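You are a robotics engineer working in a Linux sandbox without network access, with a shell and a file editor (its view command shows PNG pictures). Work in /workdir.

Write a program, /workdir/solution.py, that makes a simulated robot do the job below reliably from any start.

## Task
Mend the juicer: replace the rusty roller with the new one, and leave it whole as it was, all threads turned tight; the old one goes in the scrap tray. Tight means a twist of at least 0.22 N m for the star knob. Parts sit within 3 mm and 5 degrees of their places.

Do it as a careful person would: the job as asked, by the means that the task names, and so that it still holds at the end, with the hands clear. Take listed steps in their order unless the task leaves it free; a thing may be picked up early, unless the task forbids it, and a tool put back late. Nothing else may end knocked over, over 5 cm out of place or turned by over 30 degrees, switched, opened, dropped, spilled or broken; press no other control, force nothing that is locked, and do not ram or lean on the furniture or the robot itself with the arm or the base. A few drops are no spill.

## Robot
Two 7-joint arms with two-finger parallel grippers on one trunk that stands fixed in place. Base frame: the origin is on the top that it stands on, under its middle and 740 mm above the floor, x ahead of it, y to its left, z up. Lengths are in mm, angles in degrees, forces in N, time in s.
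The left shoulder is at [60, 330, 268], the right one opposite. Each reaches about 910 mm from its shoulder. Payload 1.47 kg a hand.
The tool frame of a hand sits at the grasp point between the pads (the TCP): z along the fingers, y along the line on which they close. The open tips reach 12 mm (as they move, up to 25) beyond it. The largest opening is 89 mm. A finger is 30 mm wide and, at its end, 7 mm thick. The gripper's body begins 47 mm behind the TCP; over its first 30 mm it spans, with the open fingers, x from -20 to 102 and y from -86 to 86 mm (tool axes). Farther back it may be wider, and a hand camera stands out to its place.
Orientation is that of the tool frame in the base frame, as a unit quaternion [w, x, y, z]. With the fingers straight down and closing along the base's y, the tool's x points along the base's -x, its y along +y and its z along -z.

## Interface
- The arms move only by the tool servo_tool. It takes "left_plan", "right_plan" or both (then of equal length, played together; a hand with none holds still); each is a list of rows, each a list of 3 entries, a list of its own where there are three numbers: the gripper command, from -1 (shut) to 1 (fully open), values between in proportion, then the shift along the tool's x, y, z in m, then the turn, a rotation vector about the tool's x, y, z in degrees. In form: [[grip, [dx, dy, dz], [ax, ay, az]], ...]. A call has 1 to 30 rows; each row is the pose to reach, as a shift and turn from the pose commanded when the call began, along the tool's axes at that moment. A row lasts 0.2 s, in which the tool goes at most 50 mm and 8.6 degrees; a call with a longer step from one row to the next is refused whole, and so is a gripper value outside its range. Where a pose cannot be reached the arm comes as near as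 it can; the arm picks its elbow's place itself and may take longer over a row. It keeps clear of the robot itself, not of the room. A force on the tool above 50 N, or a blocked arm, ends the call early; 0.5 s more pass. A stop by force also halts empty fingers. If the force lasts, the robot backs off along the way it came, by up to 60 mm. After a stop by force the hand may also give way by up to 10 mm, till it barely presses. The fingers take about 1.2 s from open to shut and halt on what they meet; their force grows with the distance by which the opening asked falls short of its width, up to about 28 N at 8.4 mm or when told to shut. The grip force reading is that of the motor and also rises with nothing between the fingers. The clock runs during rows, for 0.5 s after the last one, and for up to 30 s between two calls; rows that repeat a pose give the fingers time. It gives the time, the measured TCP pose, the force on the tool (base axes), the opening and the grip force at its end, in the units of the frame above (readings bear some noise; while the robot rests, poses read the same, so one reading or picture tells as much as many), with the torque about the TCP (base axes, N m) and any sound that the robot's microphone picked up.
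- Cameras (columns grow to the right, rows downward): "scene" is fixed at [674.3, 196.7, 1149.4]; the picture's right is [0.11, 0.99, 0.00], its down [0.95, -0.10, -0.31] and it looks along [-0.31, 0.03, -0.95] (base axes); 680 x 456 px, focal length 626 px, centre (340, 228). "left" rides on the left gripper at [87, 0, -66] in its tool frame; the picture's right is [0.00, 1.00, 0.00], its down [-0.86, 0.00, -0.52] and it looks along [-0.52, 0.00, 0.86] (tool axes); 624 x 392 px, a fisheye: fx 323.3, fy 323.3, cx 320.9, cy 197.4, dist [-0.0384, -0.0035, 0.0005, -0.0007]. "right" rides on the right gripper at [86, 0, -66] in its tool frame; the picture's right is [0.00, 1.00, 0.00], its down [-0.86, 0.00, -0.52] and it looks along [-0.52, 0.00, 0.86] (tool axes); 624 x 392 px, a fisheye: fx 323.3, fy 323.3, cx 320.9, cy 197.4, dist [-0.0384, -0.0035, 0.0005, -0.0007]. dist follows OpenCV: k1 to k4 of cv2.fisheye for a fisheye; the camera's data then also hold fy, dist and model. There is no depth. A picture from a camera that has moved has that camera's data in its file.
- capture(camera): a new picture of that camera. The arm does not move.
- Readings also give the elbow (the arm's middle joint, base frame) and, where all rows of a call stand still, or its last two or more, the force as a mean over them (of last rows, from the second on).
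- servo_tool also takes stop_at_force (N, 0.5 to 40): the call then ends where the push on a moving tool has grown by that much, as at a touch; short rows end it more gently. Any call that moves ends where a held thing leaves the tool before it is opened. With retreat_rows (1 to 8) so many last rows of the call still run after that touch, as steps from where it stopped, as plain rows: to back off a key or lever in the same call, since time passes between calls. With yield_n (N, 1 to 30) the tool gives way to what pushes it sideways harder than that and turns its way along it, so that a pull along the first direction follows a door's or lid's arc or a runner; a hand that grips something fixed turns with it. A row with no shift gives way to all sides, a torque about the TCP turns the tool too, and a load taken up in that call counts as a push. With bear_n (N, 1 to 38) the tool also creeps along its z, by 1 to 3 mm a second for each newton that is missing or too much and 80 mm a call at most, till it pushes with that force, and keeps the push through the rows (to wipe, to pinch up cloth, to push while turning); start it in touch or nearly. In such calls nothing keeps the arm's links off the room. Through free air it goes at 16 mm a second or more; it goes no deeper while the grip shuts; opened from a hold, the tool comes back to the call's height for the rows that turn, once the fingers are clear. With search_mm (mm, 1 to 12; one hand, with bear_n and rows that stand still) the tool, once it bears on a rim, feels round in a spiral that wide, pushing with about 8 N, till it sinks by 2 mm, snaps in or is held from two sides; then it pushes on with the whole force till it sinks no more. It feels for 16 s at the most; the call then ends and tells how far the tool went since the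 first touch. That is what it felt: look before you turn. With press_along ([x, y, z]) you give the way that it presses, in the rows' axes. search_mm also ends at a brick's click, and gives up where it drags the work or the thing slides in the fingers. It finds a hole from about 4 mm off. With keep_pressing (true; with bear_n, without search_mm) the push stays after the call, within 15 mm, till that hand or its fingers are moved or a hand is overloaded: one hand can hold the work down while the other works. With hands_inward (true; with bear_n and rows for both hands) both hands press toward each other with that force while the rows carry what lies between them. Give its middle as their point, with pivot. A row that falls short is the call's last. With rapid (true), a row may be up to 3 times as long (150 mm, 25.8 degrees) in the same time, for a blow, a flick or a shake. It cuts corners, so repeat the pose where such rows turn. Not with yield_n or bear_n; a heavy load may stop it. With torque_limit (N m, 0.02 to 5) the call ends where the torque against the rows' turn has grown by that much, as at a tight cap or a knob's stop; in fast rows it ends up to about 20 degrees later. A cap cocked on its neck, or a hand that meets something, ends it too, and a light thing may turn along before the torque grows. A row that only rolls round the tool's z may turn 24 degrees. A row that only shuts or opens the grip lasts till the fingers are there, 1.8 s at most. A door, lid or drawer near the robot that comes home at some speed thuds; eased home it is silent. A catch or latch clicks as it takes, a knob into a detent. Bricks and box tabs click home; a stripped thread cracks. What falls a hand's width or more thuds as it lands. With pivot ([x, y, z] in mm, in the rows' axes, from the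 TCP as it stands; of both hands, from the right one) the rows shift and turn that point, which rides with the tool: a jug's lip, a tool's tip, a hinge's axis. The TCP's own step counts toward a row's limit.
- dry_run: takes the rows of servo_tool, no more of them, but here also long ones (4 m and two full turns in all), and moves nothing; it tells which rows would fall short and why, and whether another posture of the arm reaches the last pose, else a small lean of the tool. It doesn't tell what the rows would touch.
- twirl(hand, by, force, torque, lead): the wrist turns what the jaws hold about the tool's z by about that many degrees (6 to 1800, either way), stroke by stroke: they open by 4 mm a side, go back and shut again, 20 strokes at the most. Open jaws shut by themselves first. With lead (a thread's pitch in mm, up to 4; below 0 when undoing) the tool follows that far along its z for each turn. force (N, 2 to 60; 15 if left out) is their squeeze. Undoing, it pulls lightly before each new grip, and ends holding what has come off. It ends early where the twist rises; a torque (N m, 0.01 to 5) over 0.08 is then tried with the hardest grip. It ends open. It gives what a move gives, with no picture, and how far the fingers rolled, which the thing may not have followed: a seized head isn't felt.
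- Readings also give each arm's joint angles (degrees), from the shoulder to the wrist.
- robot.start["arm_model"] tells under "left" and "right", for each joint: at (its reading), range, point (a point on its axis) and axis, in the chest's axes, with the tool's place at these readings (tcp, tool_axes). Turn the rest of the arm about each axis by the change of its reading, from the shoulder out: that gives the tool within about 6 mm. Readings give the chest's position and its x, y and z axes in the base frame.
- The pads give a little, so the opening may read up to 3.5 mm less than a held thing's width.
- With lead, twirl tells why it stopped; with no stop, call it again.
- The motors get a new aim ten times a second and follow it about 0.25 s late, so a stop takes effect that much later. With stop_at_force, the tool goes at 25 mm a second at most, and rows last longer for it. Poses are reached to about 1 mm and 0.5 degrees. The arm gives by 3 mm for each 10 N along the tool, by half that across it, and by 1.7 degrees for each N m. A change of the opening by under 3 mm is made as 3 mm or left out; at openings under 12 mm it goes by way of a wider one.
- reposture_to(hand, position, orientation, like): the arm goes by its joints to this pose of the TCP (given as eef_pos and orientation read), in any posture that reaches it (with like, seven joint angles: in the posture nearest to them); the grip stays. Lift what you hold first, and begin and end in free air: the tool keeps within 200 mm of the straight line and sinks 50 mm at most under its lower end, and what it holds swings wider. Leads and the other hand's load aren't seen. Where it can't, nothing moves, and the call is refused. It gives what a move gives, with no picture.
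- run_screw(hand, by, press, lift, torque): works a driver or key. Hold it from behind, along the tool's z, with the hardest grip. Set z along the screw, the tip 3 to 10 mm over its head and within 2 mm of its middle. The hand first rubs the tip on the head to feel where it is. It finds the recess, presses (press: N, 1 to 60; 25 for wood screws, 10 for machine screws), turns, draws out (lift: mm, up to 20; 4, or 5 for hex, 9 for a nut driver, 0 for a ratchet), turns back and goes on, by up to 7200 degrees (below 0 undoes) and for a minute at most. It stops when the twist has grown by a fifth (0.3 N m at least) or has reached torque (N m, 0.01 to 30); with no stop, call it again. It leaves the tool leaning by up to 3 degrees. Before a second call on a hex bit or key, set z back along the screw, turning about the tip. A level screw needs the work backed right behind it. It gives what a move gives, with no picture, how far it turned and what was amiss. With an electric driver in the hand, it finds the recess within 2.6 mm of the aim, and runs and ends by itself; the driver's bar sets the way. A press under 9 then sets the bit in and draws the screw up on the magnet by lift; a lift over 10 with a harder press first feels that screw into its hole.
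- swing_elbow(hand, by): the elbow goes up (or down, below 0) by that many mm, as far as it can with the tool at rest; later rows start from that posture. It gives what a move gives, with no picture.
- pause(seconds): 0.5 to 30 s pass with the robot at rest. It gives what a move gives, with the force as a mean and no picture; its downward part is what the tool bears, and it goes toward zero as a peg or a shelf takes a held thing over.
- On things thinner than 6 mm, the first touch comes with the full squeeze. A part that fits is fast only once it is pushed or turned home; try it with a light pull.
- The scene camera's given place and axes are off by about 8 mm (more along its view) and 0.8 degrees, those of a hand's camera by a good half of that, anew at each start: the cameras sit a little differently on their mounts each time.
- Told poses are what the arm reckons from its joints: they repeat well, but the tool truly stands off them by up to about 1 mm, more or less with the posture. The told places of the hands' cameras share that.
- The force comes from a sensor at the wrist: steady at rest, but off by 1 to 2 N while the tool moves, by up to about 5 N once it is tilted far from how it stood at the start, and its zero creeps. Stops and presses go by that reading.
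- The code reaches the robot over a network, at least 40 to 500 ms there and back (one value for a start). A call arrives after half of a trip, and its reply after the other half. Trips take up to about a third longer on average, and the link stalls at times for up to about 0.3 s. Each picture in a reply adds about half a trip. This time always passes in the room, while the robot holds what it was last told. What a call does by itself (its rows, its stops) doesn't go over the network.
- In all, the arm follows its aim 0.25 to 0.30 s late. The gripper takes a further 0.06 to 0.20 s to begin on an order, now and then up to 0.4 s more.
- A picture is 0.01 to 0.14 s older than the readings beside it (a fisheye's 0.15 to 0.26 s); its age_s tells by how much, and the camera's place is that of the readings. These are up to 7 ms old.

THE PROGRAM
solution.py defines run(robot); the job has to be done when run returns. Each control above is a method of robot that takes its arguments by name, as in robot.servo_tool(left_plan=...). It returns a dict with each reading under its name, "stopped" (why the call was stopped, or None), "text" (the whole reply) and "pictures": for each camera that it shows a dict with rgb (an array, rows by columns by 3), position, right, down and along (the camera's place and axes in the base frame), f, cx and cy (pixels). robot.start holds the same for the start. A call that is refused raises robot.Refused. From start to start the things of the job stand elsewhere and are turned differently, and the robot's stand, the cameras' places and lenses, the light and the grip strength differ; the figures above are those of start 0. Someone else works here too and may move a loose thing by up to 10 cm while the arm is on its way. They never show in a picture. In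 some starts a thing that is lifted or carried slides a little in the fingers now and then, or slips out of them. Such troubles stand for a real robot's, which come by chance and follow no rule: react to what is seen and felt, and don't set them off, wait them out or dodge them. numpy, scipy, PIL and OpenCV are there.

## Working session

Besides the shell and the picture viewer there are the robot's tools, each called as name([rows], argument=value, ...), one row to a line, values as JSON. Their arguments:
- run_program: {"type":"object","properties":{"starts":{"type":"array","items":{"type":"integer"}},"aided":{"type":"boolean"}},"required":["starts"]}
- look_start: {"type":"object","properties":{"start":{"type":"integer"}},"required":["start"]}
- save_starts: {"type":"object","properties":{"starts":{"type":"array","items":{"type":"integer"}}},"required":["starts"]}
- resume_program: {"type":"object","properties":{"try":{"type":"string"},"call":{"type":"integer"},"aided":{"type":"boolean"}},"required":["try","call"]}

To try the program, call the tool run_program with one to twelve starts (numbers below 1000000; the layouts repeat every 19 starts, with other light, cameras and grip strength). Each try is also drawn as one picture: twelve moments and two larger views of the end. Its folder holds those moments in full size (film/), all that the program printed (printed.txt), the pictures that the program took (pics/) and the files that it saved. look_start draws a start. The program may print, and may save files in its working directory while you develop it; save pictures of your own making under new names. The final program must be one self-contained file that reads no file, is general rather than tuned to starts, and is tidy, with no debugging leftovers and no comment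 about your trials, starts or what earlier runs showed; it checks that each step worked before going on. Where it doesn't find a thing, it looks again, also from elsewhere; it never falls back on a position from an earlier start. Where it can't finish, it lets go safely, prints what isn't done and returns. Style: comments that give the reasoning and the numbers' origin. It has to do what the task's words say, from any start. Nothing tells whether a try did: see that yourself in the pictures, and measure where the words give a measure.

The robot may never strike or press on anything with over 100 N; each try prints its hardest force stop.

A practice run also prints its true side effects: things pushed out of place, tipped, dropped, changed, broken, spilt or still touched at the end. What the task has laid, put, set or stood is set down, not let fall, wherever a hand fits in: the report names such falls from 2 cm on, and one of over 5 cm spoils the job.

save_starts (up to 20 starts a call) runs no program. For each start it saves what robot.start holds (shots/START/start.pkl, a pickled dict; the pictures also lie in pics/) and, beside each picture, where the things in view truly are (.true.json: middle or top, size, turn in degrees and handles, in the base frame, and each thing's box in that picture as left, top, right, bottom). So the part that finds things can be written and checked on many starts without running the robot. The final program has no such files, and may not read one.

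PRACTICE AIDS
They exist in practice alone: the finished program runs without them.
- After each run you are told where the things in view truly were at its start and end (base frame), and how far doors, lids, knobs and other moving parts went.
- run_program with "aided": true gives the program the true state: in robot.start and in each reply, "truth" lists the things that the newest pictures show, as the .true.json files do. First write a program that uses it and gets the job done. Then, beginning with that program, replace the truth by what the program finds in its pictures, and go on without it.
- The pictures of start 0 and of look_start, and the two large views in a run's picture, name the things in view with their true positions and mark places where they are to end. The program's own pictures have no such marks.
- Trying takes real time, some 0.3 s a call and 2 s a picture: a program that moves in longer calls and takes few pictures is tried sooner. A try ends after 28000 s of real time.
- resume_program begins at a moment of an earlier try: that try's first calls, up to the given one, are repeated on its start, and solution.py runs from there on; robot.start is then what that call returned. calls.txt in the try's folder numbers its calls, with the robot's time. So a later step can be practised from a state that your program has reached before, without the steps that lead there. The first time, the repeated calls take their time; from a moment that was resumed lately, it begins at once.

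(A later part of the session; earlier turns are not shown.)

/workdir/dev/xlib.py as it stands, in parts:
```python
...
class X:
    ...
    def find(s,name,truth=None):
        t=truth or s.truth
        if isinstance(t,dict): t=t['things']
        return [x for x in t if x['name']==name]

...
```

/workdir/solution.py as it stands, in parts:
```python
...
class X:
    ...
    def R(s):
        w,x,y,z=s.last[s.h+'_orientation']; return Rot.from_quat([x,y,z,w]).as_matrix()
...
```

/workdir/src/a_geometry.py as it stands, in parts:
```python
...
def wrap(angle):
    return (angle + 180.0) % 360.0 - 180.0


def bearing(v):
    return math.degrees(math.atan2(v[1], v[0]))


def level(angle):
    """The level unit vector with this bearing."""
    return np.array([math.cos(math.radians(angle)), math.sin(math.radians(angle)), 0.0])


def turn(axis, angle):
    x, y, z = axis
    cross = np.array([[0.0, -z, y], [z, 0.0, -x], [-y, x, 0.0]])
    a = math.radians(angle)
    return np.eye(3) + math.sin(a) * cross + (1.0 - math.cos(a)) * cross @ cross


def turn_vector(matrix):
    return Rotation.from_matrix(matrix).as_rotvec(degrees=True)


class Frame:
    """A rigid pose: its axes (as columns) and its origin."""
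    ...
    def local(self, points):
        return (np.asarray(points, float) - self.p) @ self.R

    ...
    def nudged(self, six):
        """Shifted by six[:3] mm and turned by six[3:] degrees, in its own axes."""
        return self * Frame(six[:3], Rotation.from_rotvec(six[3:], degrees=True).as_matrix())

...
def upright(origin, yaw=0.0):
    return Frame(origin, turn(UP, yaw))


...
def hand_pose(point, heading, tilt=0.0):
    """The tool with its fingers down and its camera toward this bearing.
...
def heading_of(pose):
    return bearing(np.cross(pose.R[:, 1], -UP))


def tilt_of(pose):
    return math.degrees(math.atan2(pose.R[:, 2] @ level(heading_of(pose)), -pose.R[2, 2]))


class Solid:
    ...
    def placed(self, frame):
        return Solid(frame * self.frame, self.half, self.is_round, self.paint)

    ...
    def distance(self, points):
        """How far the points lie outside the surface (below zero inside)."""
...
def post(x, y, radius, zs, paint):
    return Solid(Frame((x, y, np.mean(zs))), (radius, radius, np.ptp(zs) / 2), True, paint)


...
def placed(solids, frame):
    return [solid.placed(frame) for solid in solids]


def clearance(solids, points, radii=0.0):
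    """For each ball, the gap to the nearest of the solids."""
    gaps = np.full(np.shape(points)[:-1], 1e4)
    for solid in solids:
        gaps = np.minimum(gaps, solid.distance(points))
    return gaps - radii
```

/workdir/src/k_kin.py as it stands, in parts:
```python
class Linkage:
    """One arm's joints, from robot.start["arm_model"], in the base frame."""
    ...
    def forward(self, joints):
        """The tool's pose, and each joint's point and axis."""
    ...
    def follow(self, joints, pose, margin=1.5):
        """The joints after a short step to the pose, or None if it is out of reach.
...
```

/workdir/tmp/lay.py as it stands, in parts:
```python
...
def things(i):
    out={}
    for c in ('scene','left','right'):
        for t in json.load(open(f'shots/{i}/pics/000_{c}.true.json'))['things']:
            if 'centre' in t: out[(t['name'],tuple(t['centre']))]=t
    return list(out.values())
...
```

View /workdir/tmp/a.png

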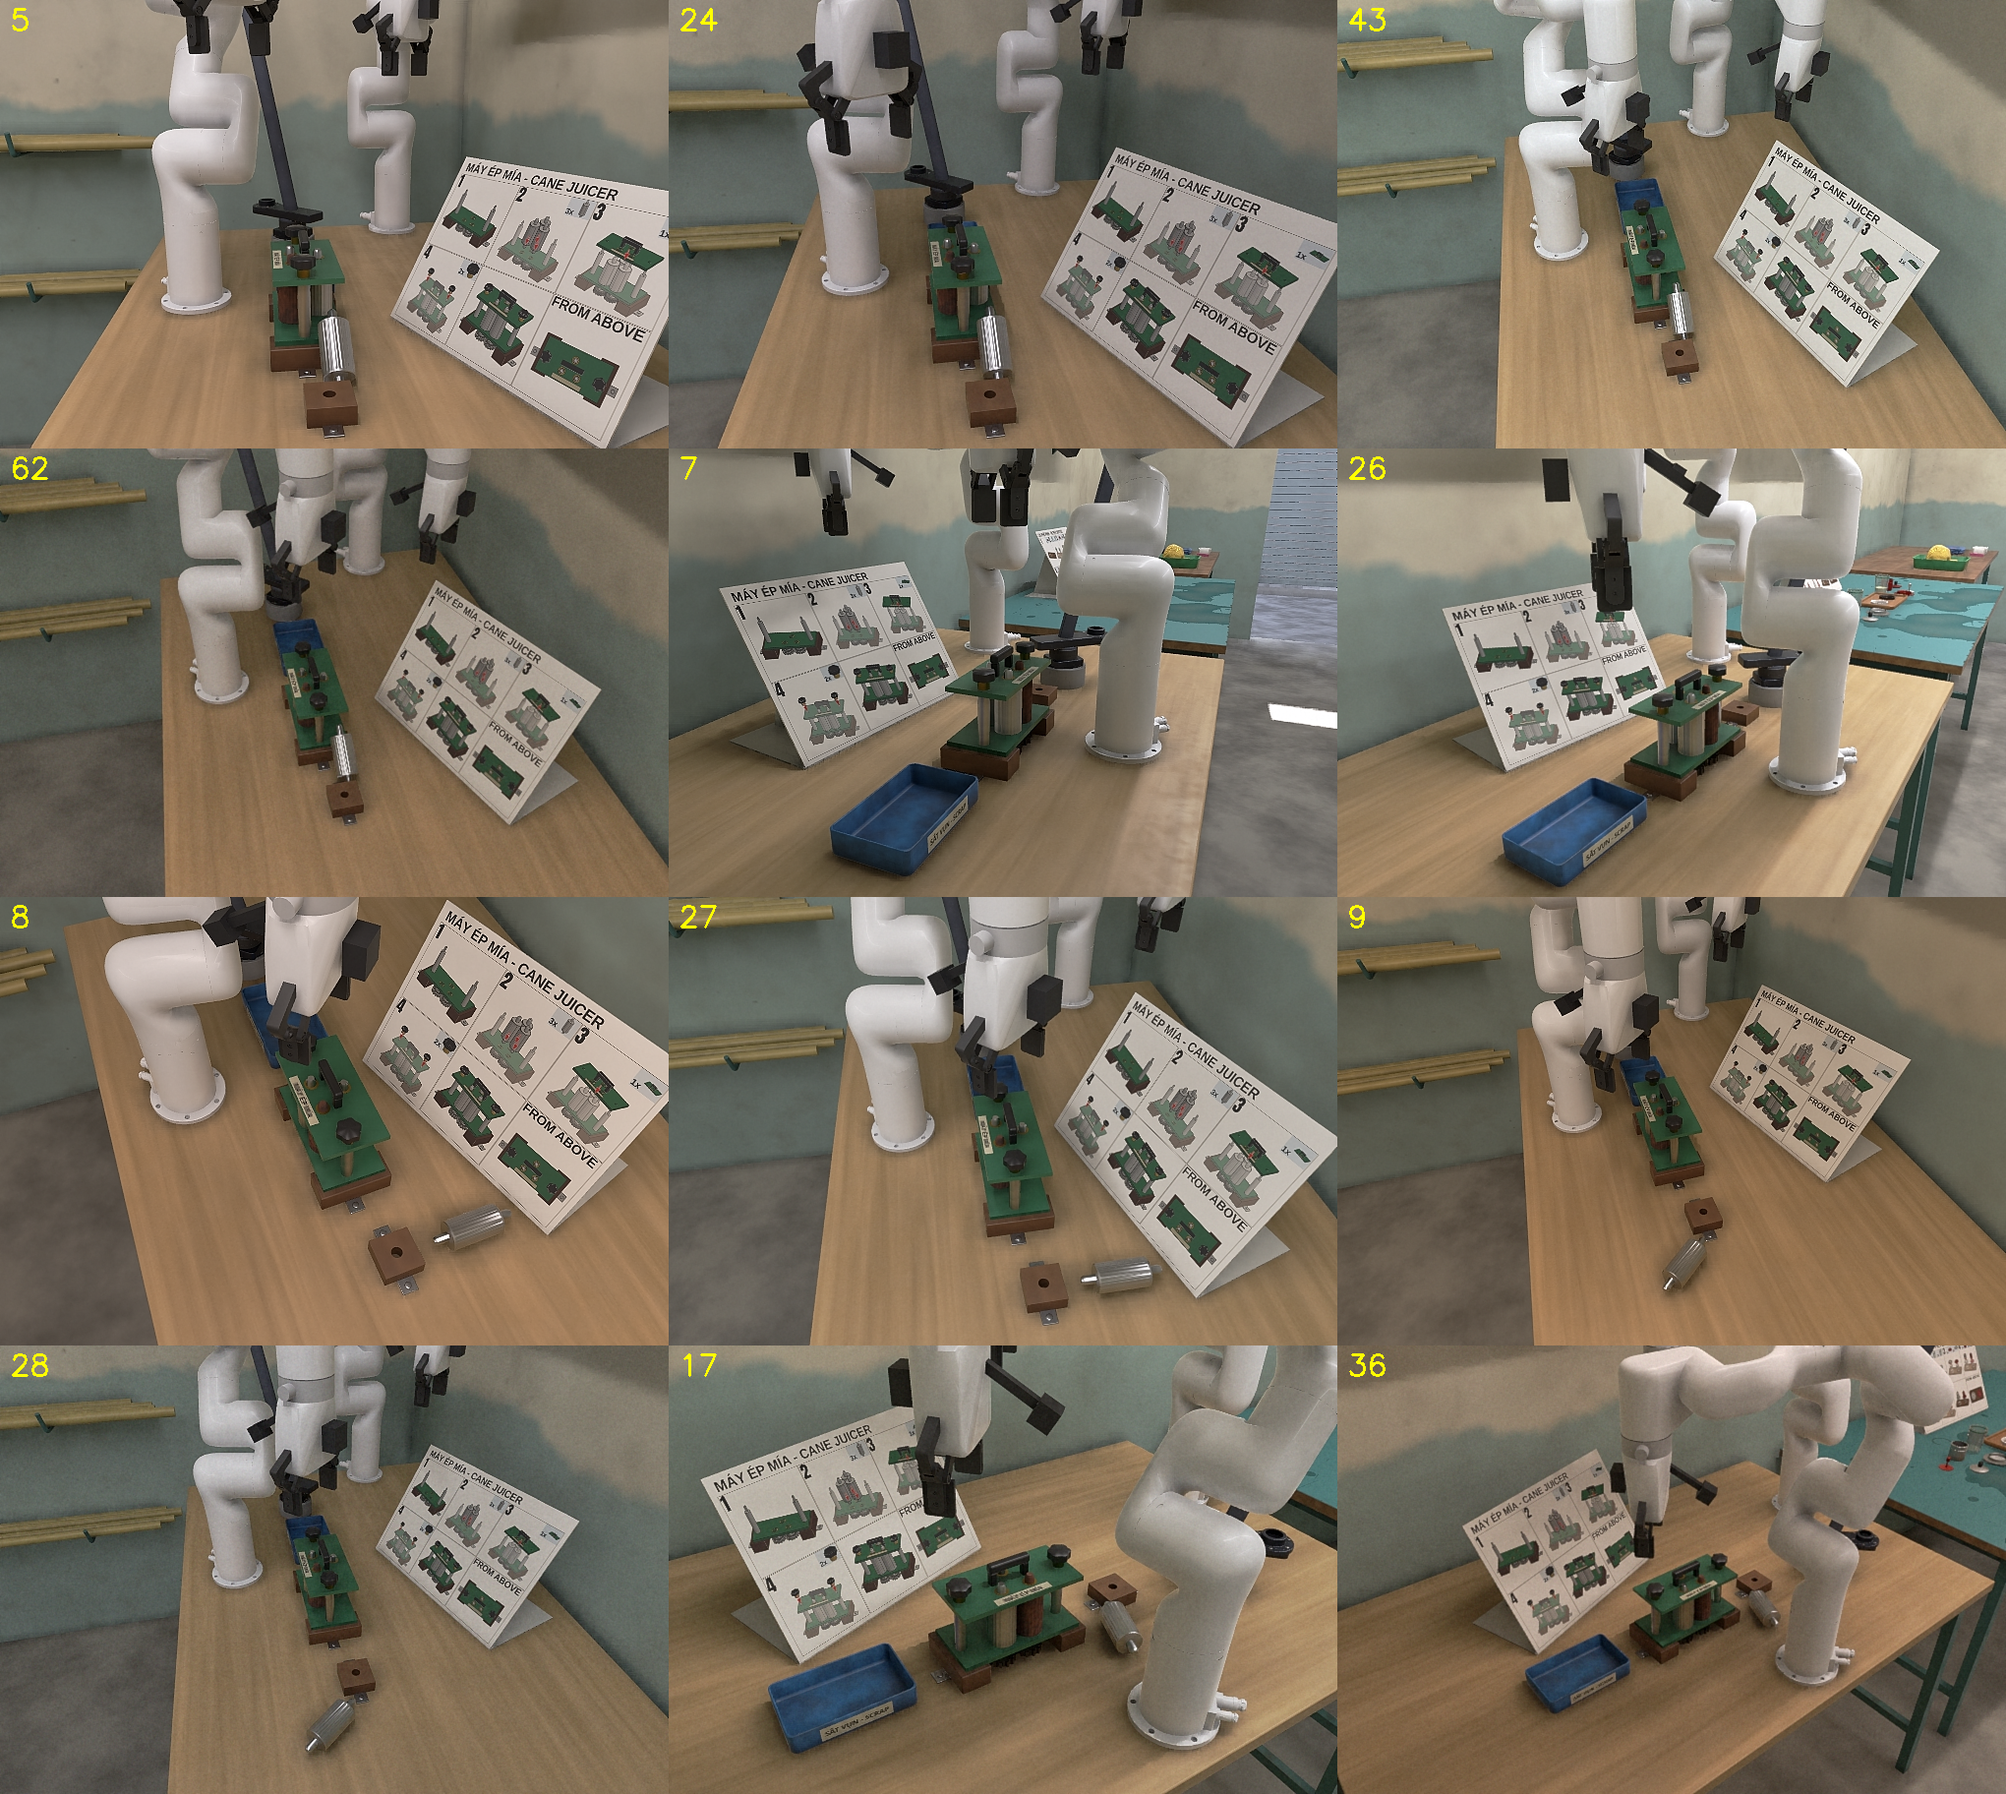

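```bash
cd /workdir && cat > src/0_head.py <<'E'
"""Mend the cane juicer: swap its rusty roller for the new one.

Lengths are in mm, angles in degrees, forces in N, torques in N m.
"""

import itertools
import math

import cv2
import numpy as np
from scipy.spatial.transform import Rotation


class Trouble(Exception):
    """A step did not work out."""


class Lost(Trouble):
    """The thing that was held has left the fingers."""


E
cat > src/b_things.py <<'E'


# ---------------------------------------------------------------------------
# The things, as measured in calibrated pictures and by touch
# ---------------------------------------------------------------------------

# The juicer's frame lies on the bench midway between the studs, x along the
# machine and y away from the label.
STUDS = ((-84.0, 0.0), (84.0, 0.0))
BUSHES = ((23.5, -13.6), (-23.5, -13.6), (0.0, 27.1))
BED_TOP, PLATE_SEAT, STUD_TOP, ROLLER_SEAT = 42.0, 123.0, 143.0, 82.0

FRAME = [box((-100, 100), (-43.1, 56), (34, BED_TOP), "green"),
         box((-106, -60), (-49, 62), (0, 34), "brown"),
         box((60, 106), (-49, 62), (0, 34), "brown")]
FRAME += [post(x, y, 9, (BED_TOP, PLATE_SEAT), "steel") for x, y in STUDS]
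FRAME += [post(x, y, 4, (PLATE_SEAT, STUD_TOP), "steel") for x, y in STUDS]

# The plate's frame is on its underside, between the stud holes.
HANDLE_Y, HANDLE_TOP = 6.4, 44.0
PLATE = [box((-100, 100), (-43.1, 56), (0, 8), "green"),
         box((-38, 38), (HANDLE_Y - 7, HANDLE_Y + 7), (8, HANDLE_TOP), "black")]

# The knob's frame is under its sleeve.
KNOB = [post(0, 0, 17, (12, 28), "black"), post(0, 0, 8, (0, 12), "brass")]

# A roller's frame is at its middle, z along its axis.
ROLLER = [post(0, 0, 22, (-39, 39), "steel"), post(0, 0, 6, (-62, 62), "steel")]

TRAY = [box((-90, 90), (-55, 55), (0, 4), "blue")]
TRAY += [box((x - 1.5, x + 1.5), (-55, 55), (0, 36), "blue") for x in (-88.5, 88.5)]
TRAY += [box((-90, 90), (y - 1.5, y + 1.5), (0, 36), "blue") for y in (-53.5, 53.5)]

BLOCK = [box((-25, 25), (-25, 25), (0, 22), "brown")]

# The juicer is screwed to its bench, so the walls and the wall shelf with its
# brackets have their places in the juicer's frame.
BENCH = ((-700, 700), (-325, 535))
ROOM = [box(*BENCH, (-40, 0), "wood"),
        box((-1000, 1500), (550, 700), (-100, 1500), "wall"),
        box((-1000, -875), (-1000, 700), (-100, 1500), "wall"),
        box((-470, 440), (410, 550), (670, 715), "wall"),
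        box((-365, -325), (410, 550), (570, 715), "wall"),
        box((300, 340), (410, 550), (570, 715), "wall")]
E
cat > src/m_arm.py <<'E'


def hand_balls(opening):
    """Balls (x, y, z, radius) that cover the hand, in the tool's frame."""
    pad = opening / 2
    # The tips swing on an arc: 12 mm beyond the TCP when open, 24 mm from half open on.
    tip = np.interp(opening, (40, 70, 89), (24, 19, 12))
    balls = [(86, 0, -86, 27), (52, 0, -100, 18), (-42, 0, -97, 23), (-42, 0, -120, 23)]
    balls += [(0, 0, z, 46) for z in (-165, -205, -250)]
    for side in (-1, 1):
        balls += [(x, side * (pad + 4), tip - 4, 4) for x in (-11, 0, 11)]
        balls += [(x, side * (pad + 6), tip - back, 6) for x in (-9, 0, 9) for back in (13, 25, 37)]
        balls += [(0, side * (pad + 15), tip - 56, 16), (0, side * (pad + 22), -62, 19)]
        balls += [(0, side * 22, z, 32) for z in (-79, -115)]
    return np.array(balls, float)


def covering_balls(solids):
    """Balls along each cylinder, or all over each box."""
    balls = []
    for solid in solids:
        radius = solid.half[0] if solid.is_round else solid.half.min()
        spans = [np.linspace(-1, 1, int(h / max(radius, 9)) + 1) * max(h - radius / 2, 0)
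                 if h > radius or solid.is_round and i == 2 else [0.0] for i, h in enumerate(solid.half)]
        balls += [(*solid.frame(p), radius) for p in itertools.product(*spans)]
    return np.array(balls, float).reshape(-1, 4)


def stance(point, heading, tilt=0.0):
    """A pose of the hand as five numbers, which paths can blend."""
    return np.array([*point, heading, tilt], float)


def pose_of(five):
    return hand_pose(five[:3], five[3], five[4])


def blend(corners, step, turn_step):
    """Stances along straight lines through the corners, without the first."""
    out = []
    for a, b in zip(corners, corners[1:]):
        count = max(np.linalg.norm(b[:3] - a[:3]) / step, np.linalg.norm(b[3:] - a[3:]) / turn_step)
        count = math.ceil(count - 1e-3)
        out += [a + (b - a) * (i + 1) / count for i in range(count)]
    return out


class Arm:
    """One arm: its readings, its plain moves and the planning of free paths."""

    def __init__(self, robot, hand):
        start = robot.start
        chest = Frame(start["chest position"], np.array(start["chest axes"], float).T)
        self.robot, self.hand = robot, hand
        self.linkage = Linkage(start["arm_model"][hand], chest)
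        self.foot = self.linkage.shoulder * (1, 1, 0)
        self.read(start)
        self.aim, self.jaws, self.load = self.pose, self.opening, []

    def read(self, reply):
        def reading(name):
            return np.array(reply[f"{self.hand}_{name}"], float)

        w, x, y, z = reading("orientation")
        self.pose = Frame(reading("eef_pos"), Rotation.from_quat([x, y, z, w]).as_matrix())
        self.joints, self.torque = reading("joint angles"), reading("wrist_torque")
        self.force = reading("mean force" if f"{self.hand}_mean force" in reply else "ft_force")
        self.opening, self.squeeze = float(reading("opening")), float(reading("grasp_force"))

    @property
    def at(self):
        return stance(self.aim.p, heading_of(self.aim), tilt_of(self.aim))

    def rows(self, poses):
        grip = float(np.clip(self.jaws / 44.5 - 1, -1, 1))
        return [[grip, (self.aim.local(pose.p) / 1000).tolist(),
                 turn_vector(self.aim.R.T @ pose.R).tolist()] for pose in poses]

    def call(self, rows, end, **options):
        """Plays rows that end at this pose; gives the reason if they were cut short."""
        reply = self.robot.servo_tool(**{f"{self.hand}_plan": rows}, **options)
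        self.read(reply)
        stopped = reply["stopped"]
        # The measured pose lags the commanded one by a little friction, so the
        # command is kept as long as it is known.
        astray = np.linalg.norm(self.pose.p - end.p) > 4 or np.linalg.norm(turn_vector(self.pose.R.T @ end.R)) > 3
        self.aim = self.pose if stopped or astray or "bear_n" in options else end
        if stopped and "left the tool" in stopped:
            raise Lost("the thing slipped out of the fingers")
        return stopped or ("fell short" if astray else None)

    def play(self, stances, **options):
        poses = [pose_of(five) for five in stances]
        # 20 rows of 8 degrees keep a call's turn under the half turn at which it would wrap.
        for first in range(0, len(poses), 20):
            part = poses[first:first + 20]
            stopped = self.call(self.rows(part), part[-1], **options)
            if stopped:
                return stopped
        return None

    def move(self, *corners, step=40.0):
        """Through free air; the last 6 mm are slow, so that the arm is at rest for a picture."""
        corners = [self.at] + [np.array(five, float) for five in corners]
        shift = wrap(corners[0][3] - corners[1][3]) + corners[1][3] - corners[0][3]
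        corners[0][3] += shift
        stances = blend(corners, step, 8.0)
        if not stances:
            return
        before = ([corners[0]] + stances)[-2]
        stances[-1:] = [before + (stances[-1] - before) * part for part in (0.75, 1.0, 1.0)]
        stopped = self.play(stances)
        if stopped:
            raise Trouble(f"a move through free air ended early ({stopped})")

    def grip(self, opening):
        self.jaws = opening
        self.call(self.rows([self.aim]), self.aim)

    def body(self, joints):
        """Balls round the upper arm and the forearm, whose housings stand out sideways."""
        points = self.linkage.forward(joints)[1]
        upper = [(*points[1] + (points[3] - points[1]) * part, 85) for part in (0.0, 0.35, 0.7, 1.0)]
        fore = [(*points[3] + (points[4] - points[3]) * part, 72) for part in (0.25, 0.5, 0.75, 1.0)]
        return np.array(upper + fore)

    def column(self):
        """The arm's own foot and shoulder."""
        x, y, _ = self.foot
        return [post(x, y, 64, (0, 10), "white"), post(x, y, 50, (0, 200), "white"),
                post(x, y, 60, (170, 330), "white")]

    def solids(self):
        """The whole arm, as an obstacle for the other one."""
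        points = self.linkage.forward(self.joints)[1]
        return self.column() + [rod(points[1], points[3], 90, "white"), rod(points[3], points[4], 80, "white"),
                                post(0, 0, 112, (-310, 25), "white").placed(self.pose)]

    def gaps(self, stances, obstacles, opening=None, load=None):
        """The least gap of hand and load at each stance."""
        balls = np.vstack([hand_balls(self.opening if opening is None else opening),
                           covering_balls(self.load if load is None else load)])
        points = np.array([pose_of(five)(balls[:, :3]) for five in stances])
        return clearance(obstacles + self.column(), points, balls[:, 3]).min(1)

    def trace(self, joints, stances, obstacles):
        """The joints at the end of a path, or None if the arm can't follow it freely."""
        bodies = [self.body(joints)]
        for five in stances:
            joints = self.linkage.follow(joints, pose_of(five))
            if joints is None:
                return None
            bodies.append(self.body(joints))
        bodies = np.array(bodies)
        gaps = clearance(obstacles, bodies[:, 1:, :3], bodies[:, 1:, 3]).min(1)
        return joints if gaps.min() >= min(gaps[0] - 1, 10) else None

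    def detours(self, start, goal):
        """Paths up, across and down, straight or bowed round the shoulder, the shortest first."""
        paths = []
        a, b = start[:3] * (1, 1, 0) - self.foot, goal[:3] * (1, 1, 0) - self.foot
        swing = wrap(bearing(b) - bearing(a))
        top = max(start[2], goal[2])
        short = wrap(goal[3] - start[3])
        for height, spin, bow in itertools.product(
                [top] + [z for z in (130, 175, 215, 255, 295, 345, 400) if z > top + 10],
                (short, short - math.copysign(360, short)), (0, 260, 340)):
            up, over, end = start.copy(), goal.copy(), goal.copy()
            up[2] = over[2] = height
            over[3] = end[3] = start[3] + spin
            corners = [start, up, over, end]
            if bow:
                for index, part in enumerate((0.25, 0.75)):
                    via = up + (over - up) * index
                    via[:2] = (self.foot + bow * level(bearing(a) + swing * part))[:2]
                    corners.insert(2 + index, via)
            paths.append(corners)
        return sorted(paths, key=lambda corners: len(blend(corners, 20.0, 4.0)))

    def route(self, goal, obstacles, then=(), start=None, joints=None, opening=None, load=None):
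        """Corners of a free path to the goal and the joints after it, or None.

        The arm must also be able to follow the stances that come then.
        """
        start = self.at if start is None else start
        joints = self.joints if joints is None else joints
        ends = self.gaps([start, goal], obstacles, opening, load)
        if ends[1] < 0:
            return None
        failed = set()
        for corners in self.detours(start, goal):
            spin = round(corners[-1][3] - start[3])
            if (spin, len(corners)) in failed:
                continue
            stances = np.array([start] + blend(corners, 12.0, 6.0))
            # 18 mm of room on the way; near its ends the path is as tight as they are.
            near = [min(gap, 18) - 1 + 0.15 * np.linalg.norm((stances - five)[:, :2], axis=1)
                    for gap, five in zip(ends, (start, corners[-1]))]
            if (self.gaps(stances, obstacles, opening, load) < np.minimum(17, np.minimum(*near))).any():
                continue
            offset = corners[-1] - goal
            coarse = blend(corners + [five + offset for five in then], 50.0, 15.0)
            after = self.trace(joints, coarse, obstacles)
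            if after is not None:
                return corners, after
            failed.add((spin, len(corners)))
        return None

    def allowed(self, corners):
        """Asks the robot, which knows its own shape best."""
        stances = blend(corners, 150.0, 60.0)[:30]
        if not stances or abs(corners[-1][3] - corners[0][3]) > 175:
            return True
        reply = self.robot.dry_run(**{f"{self.hand}_plan": self.rows([pose_of(five) for five in stances])})
        return "fall short" not in reply["text"]

    def travel(self, goal, obstacles, then=()):
        """Goes to the goal if there is a free path."""
        found = self.route(goal, obstacles, then)
        if found is None or not self.allowed(found[0]):
            return False
        self.move(*found[0][1:], step=30.0 if self.load else 45.0)
        return True
E
python3 - <<'E'
import re
s=open('/workdir/src/k_kin.py').read()
if not s.startswith('\n'):
    open('/workdir/src/k_kin.py','w').write('''

# ---------------------------------------------------------------------------
# The arm
# ---------------------------------------------------------------------------

'''+s)
E
cat > dev/rec.py <<'E'


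# ---- development recorder (not part of the final program) ----
import pickle as _pickle, time as _time, traceback as _tb
np.set_printoptions(precision=2, suppress=True, linewidth=170)
class Recorder:
    def __init__(s, robot):
        s._r=robot; s.start=robot.start; s.Refused=robot.Refused; s.n=0; s.f=open('log.pkl','wb'); s.truth=robot.start.get('truth')
        s._dump('start',{},robot.start); s.tag=''; s.t=0
    def _dump(s,name,k,rep):
        rep=dict(rep); 
        if rep.get('pictures'):
            rep['pictures']={c:{**{a:b for a,b in p.items() if a!='rgb'},'png':cv2.imencode('.png',p['rgb'])[1].tobytes()} for c,p in rep['pictures'].items()}
        _pickle.dump((name,k,rep,getattr(s,'tag','')),s.f); s.f.flush()
    def __getattr__(s,name):
        fn=getattr(s._r,name)
        def call(**k):
            s.n+=1
            rep=fn(**k)
            if rep.get('truth'): s.truth=rep['truth']
            s._dump(name,k,rep)
            st=[f.name for f in _tb.extract_stack()[:-1] if f.name not in('call','play','run','<module>','_run','main')][-4:]
            h='left' if 'left_plan' in k or k.get('hand')=='left' else 'right'
            if h+'_eef_pos' in rep and name!='dry_run':
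                s.t=rep['t']
                w,x,y,z=rep[h+'_orientation']; P=Frame(rep[h+'_eef_pos'],Rotation.from_quat([x,y,z,w]).as_matrix())
                o={a:b for a,b in k.items() if not a.endswith('_plan') and a!='hand'}
                print(f"  #{s.n} t={rep['t']:.1f} {'/'.join(st)} {h[0]} n={len(k.get(h+'_plan',[]))} {o or ''} p={P.p} h={heading_of(P):.1f} ti={tilt_of(P):.1f} F={np.array(rep.get(h+'_mean force',rep[h+'_ft_force']))} T={np.array(rep[h+'_wrist_torque'])} op={rep[h+'_opening']} gf={rep[h+'_grasp_force']} q={np.round(rep[h+'_joint angles']).astype(int)}"+(f" STOP {rep['stopped'][:45]}" if rep['stopped'] else '')+(' SHORT' if 'out of reach' in rep['text'] else '')+''.join(' SOUND '+l for l in rep['text'].split('\n') if 'sound' in l.lower() or 'heard' in l.lower()))
            elif name=='dry_run':
                if 'fall short' in rep['text']: print(f"  #{s.n} dry {rep['text'][:260]!r}")
            else: print(f"  #{s.n} {name} {k} {'/'.join(st)}")
            return rep
        return call
E
cat > dev/survey.py <<'E'

def run(robot):
    robot=Recorder(robot)
    T=robot.start['truth']
    pl=[x for x in T if x['name']=='green cheek plate'][0]
    J=upright(np.array(pl['centre'])-turn(UP,pl['yaw'])@[0,6.4,145],pl['yaw'])
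    arms=sorted([Arm(robot,h) for h in('left','right')],key=lambda a:np.linalg.norm(a.foot-J.p))
    arm,idle=arms
    obs=placed(ROOM+FRAME+placed(PLATE,Frame((0,0,123)))+[box((-350,350),(160,500),(0,270),'white')],J)+[post(0,0,70,(0,130),'black'),rod((0,0,0),(-150,0,700),30,'black')]
    for a in arms:
        a.read(robot.swing_elbow(hand=a.hand,by=200)); a.aim=a.pose
    spots=[stance(idle.foot+r*level(b)+UP*330,b) for r in(240,280,330) for b in range(-90,91,15)]
    spots=[s for s in spots if idle.gaps([s],obs)[0]>45]
    spots.sort(key=lambda s:-np.linalg.norm(s[:2]-J.p[:2])+3*max(0,abs(s[3])-45)+(1e3 if s[3]*idle.foot[1]>0 else 0))
    for s in spots:
        if idle.travel(s,obs+arm.solids()): print('parked',s,J.local(s[:3])); break
    obs=obs+idle.solids()
    def shot(tag,p,h,t=0):
        t0=_time.time()
        try: ok=arm.travel(stance(p,h,t),obs)
        except Trouble as e: print('TROUBLE',e); return False
        if not ok: print('no route',tag,p,h,_time.time()-t0); return False
        print('track',arm.aim.local(arm.pose.p),turn_vector(arm.aim.R.T@arm.pose.R))
        robot.tag=tag; robot.capture(camera=arm.hand); robot.tag=''
        return True
    out=bearing(J.p-arm.foot)
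    hs=[out+d for d in(-135,-45,45,135)]
    if wrap(arm.at[3]-out)>0: hs=hs[::-1]
    for h in hs: shot('survey',J.p+50*level(h)+UP*320,h)
    for d in (0,180):
        shot('near',J.p+30*level(J.yaw+d)+UP*230,J.yaw+d)
    robot.capture(camera='scene')
    def tr(name):
        return [np.array(x['centre'],float) for x in seen if x['name']==name and abs(x['centre'][2]-82)>3]
    seen=list(T)+list(robot.truth)
    obs=[o for o in obs if not(o.paint=='white' and not o.is_round)]
    lf=[x for x in seen if x['name']=='leaflet']
    if lf:
        L=upright(np.array(lf[0]['centre'])*(1,1,0),lf[0]['yaw'])
        obs+=placed([box((-215,215),(-100+i*19,100),(0,27*(i+1.5)),'white') for i in range(9)],L)
    else: obs+=placed([box((-350,350),(200,500),(0,270),'white')],J)
    for p in tr('roller')[-1:]:
        o=bearing(p-arm.foot); r=np.linalg.norm((p-arm.foot)[:2]); n=0
        for d,z in ((-60,260),(60,260),(0,200),(-30,230),(30,230),(0,300),(90,300)):
            n+=shot('roller',p*(1,1,0)+UP*z+level(o)*max(0,200-r),o+d)
            if n==3: break
    p=J((205,20,0)); o=bearing(p-arm.foot)
    shot('block',p+UP*200,o) or shot('block',p+UP*260,o)
    p=J((-260,20,0)); o=bearing(p-arm.foot)
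    shot('tray',p+UP*260,o) or shot('tray',p+UP*320,o)
    # small steps
    a=arm.at
    for d in ((0,0,-10),(1,0,0),(1,0,0),(-1,0,0),(-1,0,0),(0,1,0),(0,-1,0),(0,0,-10),(0,0,10)):
        a=a+(*d,0,0); arm.move(a); print('small',d,arm.pose.p-arm.aim.p)
E
cat > build.py <<'E'
import sys,glob
parts=sorted(glob.glob('/workdir/src/*.py'))+sys.argv[1:]
open('/workdir/solution.py','w').write(''.join(open(p).read() for p in parts))
E
python3 build.py dev/rec.py dev/survey.py && python3 -c "
import solution" && cat > dev/fake.py <<'E'
"""kinematic stand-in for the robot, to test planning offline"""
import pickle,sys,numpy as np
sys.path.insert(0,'/workdir'); sys.path.insert(0,'/workdir/tmp')
import solution as S
from scipy.spatial.transform import Rotation
from lay import things
class Fake:
    class Refused(Exception): pass
    def __init__(s,i):
        s.start=pickle.load(open(f'/workdir/shots/{i}/start.pkl','rb')); s.start['truth']=things(i); s.state=dict(s.start); s.state.pop('pictures'); s.state['stopped']=None; s.state['text']=''
        s.K={h:S.Linkage(s.start['arm_model'][h],S.Frame(s.start['chest position'],np.array(s.start['chest axes']).T)) for h in('left','right')}
    def servo_tool(s,**k):
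        h='left' if 'left_plan' in k else 'right'; st=s.state
        w,x,y,z=st[h+'_orientation']; P=S.Frame(st[h+'_eef_pos'],Rotation.from_quat([x,y,z,w]).as_matrix()); q=np.array(st[h+'_joint angles'],float)
        rows=k[h+'_plan']; assert 1<=len(rows)<=30; pd=np.zeros(3); pr=np.zeros(3); Q=P
        for g,d,r in rows:
            d=np.array(d)*1000; r=np.array(r)
            assert np.linalg.norm(d-pd)<=50.01,(d,pd)
            N=P.nudged(np.r_[d,r]); tv=S.turn_vector(Q.R.T@N.R)
            assert np.linalg.norm(tv)<=8.6 or (np.linalg.norm(tv[:2])<1e-3 and abs(tv[2])<=24),tv
            pd,pr=d,r; Q=N
            q2=s.K[h].follow(q,Q,0.0); assert q2 is not None,'unreachable'; q=q2
        x,y,z,w=Rotation.from_matrix(Q.R).as_quat()
        st.update({h+'_eef_pos':Q.p,h+'_orientation':[w,x,y,z],h+'_joint angles':q,h+'_opening':(g+1)*44.5,'t':st['t']+0.2*len(rows)+0.9})
        return dict(st)
    def swing_elbow(s,**k): return dict(s.state)
    def dry_run(s,**k): return dict(text='every row is in reach',stopped=None)
    def capture(s,**k): return dict(text='',stopped=None,pictures={})
if __name__=='__main__':
    for i in sys.argv[1:]:
        print('=====',i); S.run(Fake(int(i)))
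E
cd /workdir && time python3 dev/fake.py 0 3 1 2 4 18 14 17 | grep -v '^track\|^small\|  #' ; rm -f log.pkl
```

```text
===== 0
parked [ 379. -245.  330.   15.    0.] [-355. -381.  330.]
no route survey [319. 247. 320.] -145.28017911109504 0.057869672775268555
no route survey [332. 317. 320.] 124.71982088890496 0.049072980880737305
no route near [339. 254. 230.] 225.0 0.05147981643676758
no route tray [163. 106. 260.] -65.40537280077778 0.073333740234375
no route tray [163. 106. 320.] -65.40537280077778 0.08277058601379395
===== 3
parked [ 390. -330.  330.    0.    0.] [-408. -499.  330.]
no route survey [288. 279. 320.] -138.94657833061393 0.0594635009765625
no route survey [293. 349. 320.] 131.05342166938607 0.04703855514526367
no route near [347. 333. 230.] 45.0 0.05488920211791992
no route near [304. 290. 230.] 225.0 0.05623269081115723
no route roller [213. 458. 260.] -19.97087851986727 0.0007050037384033203
no route roller [213. 458. 260.] 100.02912148013273 0.0006430149078369141
no route roller [213. 458. 200.] 40.02912148013273 0.0006198883056640625
no route roller [213. 458. 230.] 10.02912148013273 0.0006182193756103516
no route roller [213. 458. 230.] 70.02912148013273 0.0006158351898193359
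no route roller [213. 458. 300.] 40.02912148013273 0.05184602737426758
no route roller [213. 458. 300.] 130.02912148013274 0.05760312080383301
no route tray [128. 142. 260.] -70.21612750773369 0.06622719764709473
no route tray [128. 142. 320.] -70.21612750773369 0.07313704490661621
===== 1
parked [ 230. -160.  330.   45.    0.] [301. 286. 330.]
===== 2
parked [ 268. -210.  330.   30.    0.] [359. 298. 330.]
===== 4
parked [258. 132. 330. -45.   0.] [-361.  286.  330.]
no route survey [ 346. -290.  320.] 46.02182827395423 0.0486140251159668
===== 18
parked [ 230. -160.  330.   45.    0.] [301. 286. 330.]
===== 14
parked [258. 132. 330. -45.   0.] [-361.  286.  330.]
no route survey [ 346. -290.  320.] 46.044598819882445 0.04857444763183594
===== 17
parked [ 268. -210.  330.   30.    0.] [359. 297. 330.]
real	0m4.502s
user	0m4.613s
sys	0m0.075s
```

```bash
cd /workdir && python3 - <<'E'
import sys; sys.path.insert(0,'dev')
import fake, numpy as np
S=fake.S
old=S.Arm.trace
def tr(self,joints,stances,obs):
    r=old(self,joints,stances,obs)
    if r is None:
        q=joints; why=''
        for five in stances:
            q2=self.linkage.follow(q,S.pose_of(five))
            if q2 is None: why=f'ik {q.round()} {five.round()}'; break
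            q=q2; b=self.body(q)[1:]
            g=np.array([o.distance(b[:,:3])-b[:,3] for o in obs])
            if g.min()<10: i,j=np.unravel_index(g.argmin(),g.shape); why=f'gap {g.min():.0f} obs {i} {obs[i].paint} ball {j} {b[j].round()} q {q.round()}'; break
        print('   fail',why)
    return r
S.Arm.trace=tr
import io,contextlib
for i in (4,0):
    f=io.StringIO()
    with contextlib.redirect_stdout(f): S.run(fake.Fake(i))
    print('\n'.join(l[:70]+l[l.find('q=['):] if l.startswith('  #') else l for l in f.getvalue().split('\n') if not l.startswith(('track','small')))[:6000])
E
rm -f log.pkl
```

```text
  #1 t=0.0  r n=0 {'by': 200} p=[ 437. -462.  374.] h=180.0 ti=0.0 F=[q=[-56 -17  30 108   9  87 153]
  #2 t=0.0  l n=0 {'by': 200} p=[389. -43. 322.] h=180.0 ti=0.0 F=[-0.q=[  43    4    6   97    0   79 -131]
   fail gap -2 obs 2 wall ball 2 [-85. 398. 519.  85.] q [ 29. -42.  11. 135.   8.  87. -23.]
   fail gap -14 obs 2 wall ball 2 [-62. 438. 517.  85.] q [  43.  -43.    3.  136.    2.   87. -135.]
   fail ik [  42.   -3.    6.  104.    0.   79. -162.] [357.  -2. 330. 135.   0.]
   fail gap -14 obs 2 wall ball 2 [-62. 438. 517.  85.] q [  43.  -43.    3.  136.    2.   87. -135.]
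   fail gap 9 obs 2 wall ball 2 [-78. 389. 525.  85.] q [ 27. -40.  12. 134.   8.  86.  -9.]
  #4 t=4.9 travel/move l n=20  p=[296.  85. 330.] h=-60.9 ti=0.0 F=[-0q=[ 18 -30  22 126  11  82 -26]
  #5 t=7.0 travel/move l n=6  p=[258. 132. 330.] h=-45.0 ti=0.0 F=[-0.q=[ 16 -42  19 133  13  87 -15]
parked [258. 132. 330. -45.   0.] [-361.  286.  330.]
  #7 t=9.9 shot/travel/move r n=10  p=[ 275. -291.  320.] h=136.0 ti=0q=[-80 -84  33 136  39 120 170]
  #8 capture {'camera': 'right'} shott
   fail gap 3 obs 15 white ball 2 [134. -43. 291.  85.] q [-99. -94.  30. 133.  43. 133. 170.]
   fail gap -5 obs 15 white ball 2 [150. -47. 291.  85.] q [-102.  -94.   33.  129.   48.  134.  172.]
   fail gap -11 obs 17 black ball 2 [ 18. -49. 357.  85.] q [-76. -81.  33. 137.  38. 117. 159.]
   fail gap 2 obs 17 black ball 2 [ 22. -57. 381.  85.] q [-75. -76.  38. 133.  41. 113. 148.]
no route survey [ 346. -290.  320.] 46.02182827395423 0.058103084564208984
   fail gap 7 obs 15 white ball 2 [129. -42. 295.  85.] q [-98. -94.  30. 134.  42. 132. 170.]
   fail gap -7 obs 17 black ball 2 [ 21. -50. 360.  85.] q [-76. -80.  34. 137.  38. 116. 158.]
   fail gap -4 obs 15 white ball 2 [156. -50. 300.  85.] q [-103.  -92.   34.  130.   48.  132.  171.]
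  #9 t=14.8 shot/travel/move r n=20  p=[ 320. -332.  320.] h=-75.3 ti=q=[-44 -51  27 137  21  91  49]
  #10 t=17.1 shot/travel/move r n=7  p=[ 347. -360.  320.] h=-44.0 ti=q=[-37 -41  22 134  14  85  22]
  #11 capture {'camera': 'right'} shott
   fail gap 6 obs 17 black ball 2 [ -36. -107.  441.   85.] q [-61. -63.  27. 140.  25. 100.  90.]
   fail gap 7 obs 17 black ball 2 [ -38. -109.  441.   85.] q [-60. -63.  27. 140.  24.  99.  91.]
  #12 t=22.0 shot/travel/move r n=20  p=[ 306. -361.  320.] h=114.8 tiq=[   7  -47   -9  139   -7   87 -114]
  #13 t=26.1 shot/travel/move r n=16  p=[ 277. -362.  320.] h=-134.0 tq=[  78  -82  -33  137  -38  118 -173]
  #14 capture {'camera': 'right'} shott
   fail gap 4 obs 13 green ball 2 [ 335. -432.  218.   85.] q [ 159. -110.   -6.  118.  -33.  170. -172.]
   fail gap 4 obs 13 green ball 2 [ 334. -435.  218.   85.] q [ 158. -110.   -6.  119.  -31.  170. -171.]
  #15 t=31.0 shot/travel/move r n=20  p=[ 310. -353.  320.] h=66.6 ti=q=[ 32 -51 -23 138 -17  90 -50]
  #16 t=35.5 shot/travel/move r n=18  p=[ 333. -347.  230.] h=-45.0 tiq=[  0 -41  -3 151  -2  69  44]
  #17 capture {'camera': 'right'} shott
   fail gap 1 obs 17 black ball 2 [ -77. -116.  423.   85.] q [-50. -66.  38. 153.  35.  88. 161.]
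  #18 t=40.4 shot/travel/move r n=20  p=[ 296. -310.  230.] h=111.5 tiq=[ 42 -57 -28 155 -24  80 -82]
  #19 t=42.3 shot/travel/move r n=5  p=[ 290. -304.  230.] h=135.0 ti=q=[  48  -61  -31  155  -27   83 -100]
  #20 capture {'camera': 'right'} shott
  #21 capture {'camera': 'scene'}  
   fail ik [ 130. -108.  -36.  124.  -73.  144. -173.] [ 431. -309.  260.  261.    0.]
  #22 t=47.2 shot/travel/move r n=20  p=[ 433. -309.  260.] h=-11.1 tiq=[ 21 -20 -15 131  -6  69  19]
  #23 t=49.7 shot/travel/move r n=8  p=[ 478. -310.  260.] h=-57.3 ti=q=[ 15 -11 -11 123  -2  68  62]
  #24 capture {'camera': 'right'} shott
  #26 t=54.0 shot/travel/move r n=17  p=[ 478. -310.  260.] h=62.7 ti=q=[ 26 -12 -21 123  -5  68 -56]
  #27 capture {'camera': 'right'} shott
  #29 t=57.3 shot/travel/move r n=12  p=[ 478. -310.  200.] h=2.7 ti=0q=[ 20  -8 -17 130  -3  58   2]
  #30 capture {'camera': 'right'} shott
  #32 t=59.4 shot/travel/move r n=6  p=[ 471. -456.  200.] h=-17.1 ti=q=[ 11  -6 -27 128  -3  58   3]
  #33 capture {'camera': 'right'} shott
  #35 t=63.3 shot/travel/move r n=15  p=[ 142. -128.  260.] h=68.0 ti=q=[ 50 -56  13 153  11  83 -13]
  #36 capture {'camera': 'right'} shott
  #37 t=64.8 move r n=3  p=[ 142. -128.  250.] h=68.0 ti=0.0 F=[-0.  0q=[ 50 -56  13 154  11  81 -13]
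  #38 t=66.3 move r n=3  p=[ 143. -128.  250.] h=68.0 ti=0.0 F=[-0.  0q=[ 50 -56  13 154  11  81 -13]
  #39 t=67.8 move r n=3  p=[ 144. -128.  250.] h=68.0 ti=0.0 F=[-0.  0q=[ 50 -56  13 154  11  81 -13]
  #40 t=69.3 move r n=3  p=[ 143. -128.  250.] h=68.0 ti=0.0 F=[-0.  0q=[ 50 -56  13 154  11  81 -13]
  #41 t=70.8 move r n=3  p=[ 142. -128.  250.] h=68.0 ti=0.0 F=[-0.  0q=[ 50 -56  13 154  11  81 -13]
  #42 t=72.3 move r n=3  p=[ 142. -127.  250.] h=68.0 ti=0.0 F=[-0.  0q=[ 50 -56  13 154  11  81 -13]
  #43 t=73.8 move r n=3  p=[ 142. -128.  250.] h=68.0 ti=0.0 F=[-0.  0q=[ 50 -56  13 154  11  81 -13]
  #44 t=75.3 move r n=3  p=[ 142. -128.  240.] h=68.0 ti=0.0 F=[-0.  0q=[ 50 -56  13 156  11  80 -13]
  #45 t=76.8 move r n=3  p=[ 142. -128.  250.] h=68.0 ti=0.0 F=[-0.  0q=[ 50 -56  13 154  11  81 -13]

  #1 t=0.0  l n=0 {'by': 200} p=[348. 435. 345.] h=-179.9 ti=0.2 F=[ 0q=[-47 -36  19 127  11  87 148]
  #2 t=0.0  r n=0 {'by': 200} p=[ 550. -330.  357.] h=179.9 ti=-0.1 F=q=[ -67   50  108   89  -48  104 -146]
   fail gap 5 obs 2 wall ball 2 [  29. -503.  508.   85.] q [-112.   43.  136.  119.  -29.   95.  -45.]
   fail ik [ -38.   94.  153.   99.  -81.  153. -171.] [ 454. -330.  357.  249.   -0.]
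   fail gap 10 obs 2 wall ball 2 [  93. -560.  454.   85.] q [ -92.   58.  131.  115.  -42.  106. -137.]
   fail gap 10 obs 2 wall ball 2 [  93. -560.  454.   85.] q [ -92.   58.  131.  115.  -42.  106. -137.]
   fail gap 9 obs 2 wall ball 2 [  -8. -460.  527.   85.] q [-129.   37.  145.  122.  -20.   91.   22.]
   fail ik [ -56.   76.  131.   94.  -69.  128. -171.] [ 501. -330.  357.  235.   -0.]
   fail gap 2 obs 2 wall ball 2 [  85. -564.  451.   85.] q [ -93.   59.  133.  117.  -41.  106. -136.]
   fail gap 2 obs 2 wall ball 2 [  85. -564.  451.   85.] q [ -93.   59.  133.  117.  -41.  106. -136.]
   fail gap 1 obs 2 wall ball 2 [   8. -487.  515.   85.] q [-120.   41.  140.  121.  -25.   93.  -18.]
   fail ik [ -58.   76.  131.   96.  -67.  127. -170.] [ 485. -330.  357.  235.   -0.]
   fail gap 2 obs 2 wall ball 2 [  85. -564.  451.   85.] q [ -93.   59.  133.  117.  -41.  106. -136.]
   fail gap 2 obs 2 wall ball 2 [  85. -564.  451.   85.] q [ -93.   59.  133.  117.  -41.  106. -136.]
   fail gap 7 obs 2 wall ball 2 [  30. -502.  509.   85.] q [-111.   43.  140.  121.  -26.   94.  -40.]
   fail ik [ -38.   93.  151.   99.  -80.  151. -171.] [ 458. -308.  357.  250.   -0.]
   fail gap -12 obs 2 wall ball 2 [  72. -570.  443.   85.] q [ -96.   61.  138.  122.  -38.  107. -132.]
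   fail gap -12 obs 2 wall ball 2 [  72. -570.  443.   85.] q [ -96.   61.  138.  122.  -38.  107. -132.]
   fail gap 7 obs 2 wall ball 2 [  13. -484.  518.   85.] q [-117.   41.  146.  123.  -21.   92.  -10.]
   fail ik [ -35.   94.  153.   97.  -84.  153. -172.] [ 471. -304.  357.  250.   -0.]
   fail gap -10 obs 2 wall ball 2 [ -32. -463.  518.   85.] q [-131.   42.  159.  128.  -14.   92.   17.]
   fail ik [ -12.  102.  174.  105.  -64.  173. -172.] [ 396. -283.  357.  291.   -0.]
  #4 t=4.9 travel/move r n=20  p=[ 387. -249.  357.] h=22.9 ti=-0.0 F=q=[-117   35  146  121  -19   90   11]
  #5 t=6.6 travel/move r n=4  p=[ 379. -245.  330.] h=15.0 ti=0.0 F=[ q=[-119   37  147  127  -19   86   20]
parked [ 379. -245.  330.   15.    0.] [-355. -381.  330.]
   fail gap 1 obs 15 white ball 0 [ 27. 285. 356.  85.] q [-47. -42.  23. 130.  15.  90. 160.]
   fail gap 2 obs 15 white ball 0 [ 26. 287. 357.  85.] q [-45. -41.  19. 130.  13.  89. 150.]
   fail gap 6 obs 15 white ball 0 [ 30. 295. 361.  85.] q [-43. -36.  17. 128.  10.  87. 136.]
   fail gap 2 obs 15 white ball 0 [ 26. 287. 357.  85.] q [-45. -41.  19. 130.  13.  89. 150.]
no route survey [319. 247. 320.] -145.28017911109504 0.05929064750671387
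   fail gap 5 obs 15 white ball 0 [ 33. 288. 360.  85.] q [-49. -38.  23. 127.  14.  88. 163.]
   fail gap 8 obs 15 white ball 0 [ 36. 295. 363.  85.] q [-46. -33.  22. 125.  12.  86. 152.]
  #6 t=11.5 shot/travel/move l n=20  p=[375. 301. 345.] h=23.2 ti=0.1 q=[ -3 -32   6 126   3  85  25]
  #7 t=15.0 shot/travel/move l n=13  p=[389. 234. 320.] h=-55.3 ti=0.0q=[ 16 -27   0 127   0  79 -39]
  #8 capture {'camera': 'left'} shott
  #10 t=18.7 shot/travel/move l n=14  p=[402. 304. 320.] h=34.7 ti=-0.q=[ -5 -27   7 127   3  79  36]
  #11 capture {'camera': 'left'} shott
   fail gap 10 obs 15 white ball 0 [ 22. 319. 365.  85.] q [-11. -32.  11. 131.   6.  81.  63.]
   fail gap 6 obs 15 white ball 0 [ 19. 307. 361.  85.] q [-22. -36.  18. 132.  11.  83. 116.]
   fail gap 9 obs 15 white ball 0 [ 22. 345. 364.  85.] q [ 17. -33. -10. 131.  -5.  81. -61.]
   fail gap 10 obs 15 white ball 0 [ 34. 360. 365.  85.] q [  37.  -31.  -26.  127.  -13.   81. -159.]
no route survey [332. 317. 320.] 124.71982088890496 0.07573819160461426
  #13 t=20.8 shot/travel/move l n=6  p=[382. 297. 230.] h=45.0 ti=-0.0q=[ -6 -29  10 144   6  65  46]
  #14 capture {'camera': 'left'} shott
   fail gap 10 obs 15 white ball 0 [ 21. 338. 365.  85.] q [ 11. -32.  -1. 146.  -1.  66. -20.]
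   fail gap 10 obs 15 white ball 0 [ 23. 318. 365.  85.] q [-11. -32.  16. 145.   9.  66.  74.]
   fail gap 10 obs 15 white ball 0 [ 28. 352. 365.  85.] q [  29.  -32.  -13.  145.   -7.   66. -114.]
   fail gap 10 obs 15 white ball 0 [ 30. 306. 365.  85.] q [-24. -30.  31. 141.  16.  67. 146.]
no route near [339. 254. 230.] 225.0 0.07412910461425781
  #15 capture {'camera': 'scene'}  
  #17 t=24.7 shot/travel/move l n=15  p=[591. 459. 260.] h=-46.3 ti=0.q=[ -8  14  -6  94   2  72 -61]
  #18 capture {'camera': 'left'} shott
  #20 t=29.0 shot/travel/move l n=17  p=[591. 459. 260.] h=73.7 ti=-0.q=[  2  14 -18  94   5  72  57]
  #21 capture {'camera': 'left'} shott
  #23 t=32.3 shot/travel/move l n=12  p=[591. 459. 200.] h=13.7 ti=0.0q=[ -3  16 -12 101   4  63  -3]
  #24 capture {'camera': 'left'} shott
  #26 t=34.2 shot/travel/move l n=5  p=[491. 435. 200.] h=13.6 ti=0.0 q=[ -1  -3 -12 125  -1  58   1]
  #27 capture {'camera': 'left'} shott
   fail gap 4 obs 4 wall ball 2 [-89. 364. 523.  85.] q [ 13. -41.  -0. 147.  -0.  75. -13.]
   fail gap 8 obs 4 wall ball 2 [-73. 339. 534.  85.] q [  3. -37.  -2. 144.  -1.  73.  15.]
   fail gap -38 obs 16 black ball 2 [-75.  77. 349.  85.] q [-55. -82.  42. 145.  44. 108. 160.]
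   fail gap 8 obs 4 wall ball 2 [-73. 339. 534.  85.] q [  3. -37.  -2. 144.  -1.  73.  15.]
no route tray [163. 106. 260.] -65.40537280077778 0.09933757781982422
   fail gap 4 obs 4 wall ball 2 [-88. 362. 525.  85.] q [ 12. -41.   0. 137.   0.  84. -13.]
   fail gap 9 obs 4 wall ball 2 [-73. 339. 535.  85.] q [  3. -37.  -2. 134.  -1.  83.  15.]
   fail gap -45 obs 16 black ball 2 [-52.  66. 348.  85.] q [-61. -83.  35. 134.  41. 119. 173.]
   fail gap 9 obs 4 wall ball 2 [-73. 339. 535.  85.] q [  3. -37.  -2. 134.  -1.  83.  15.]
no route tray [163. 106. 320
```

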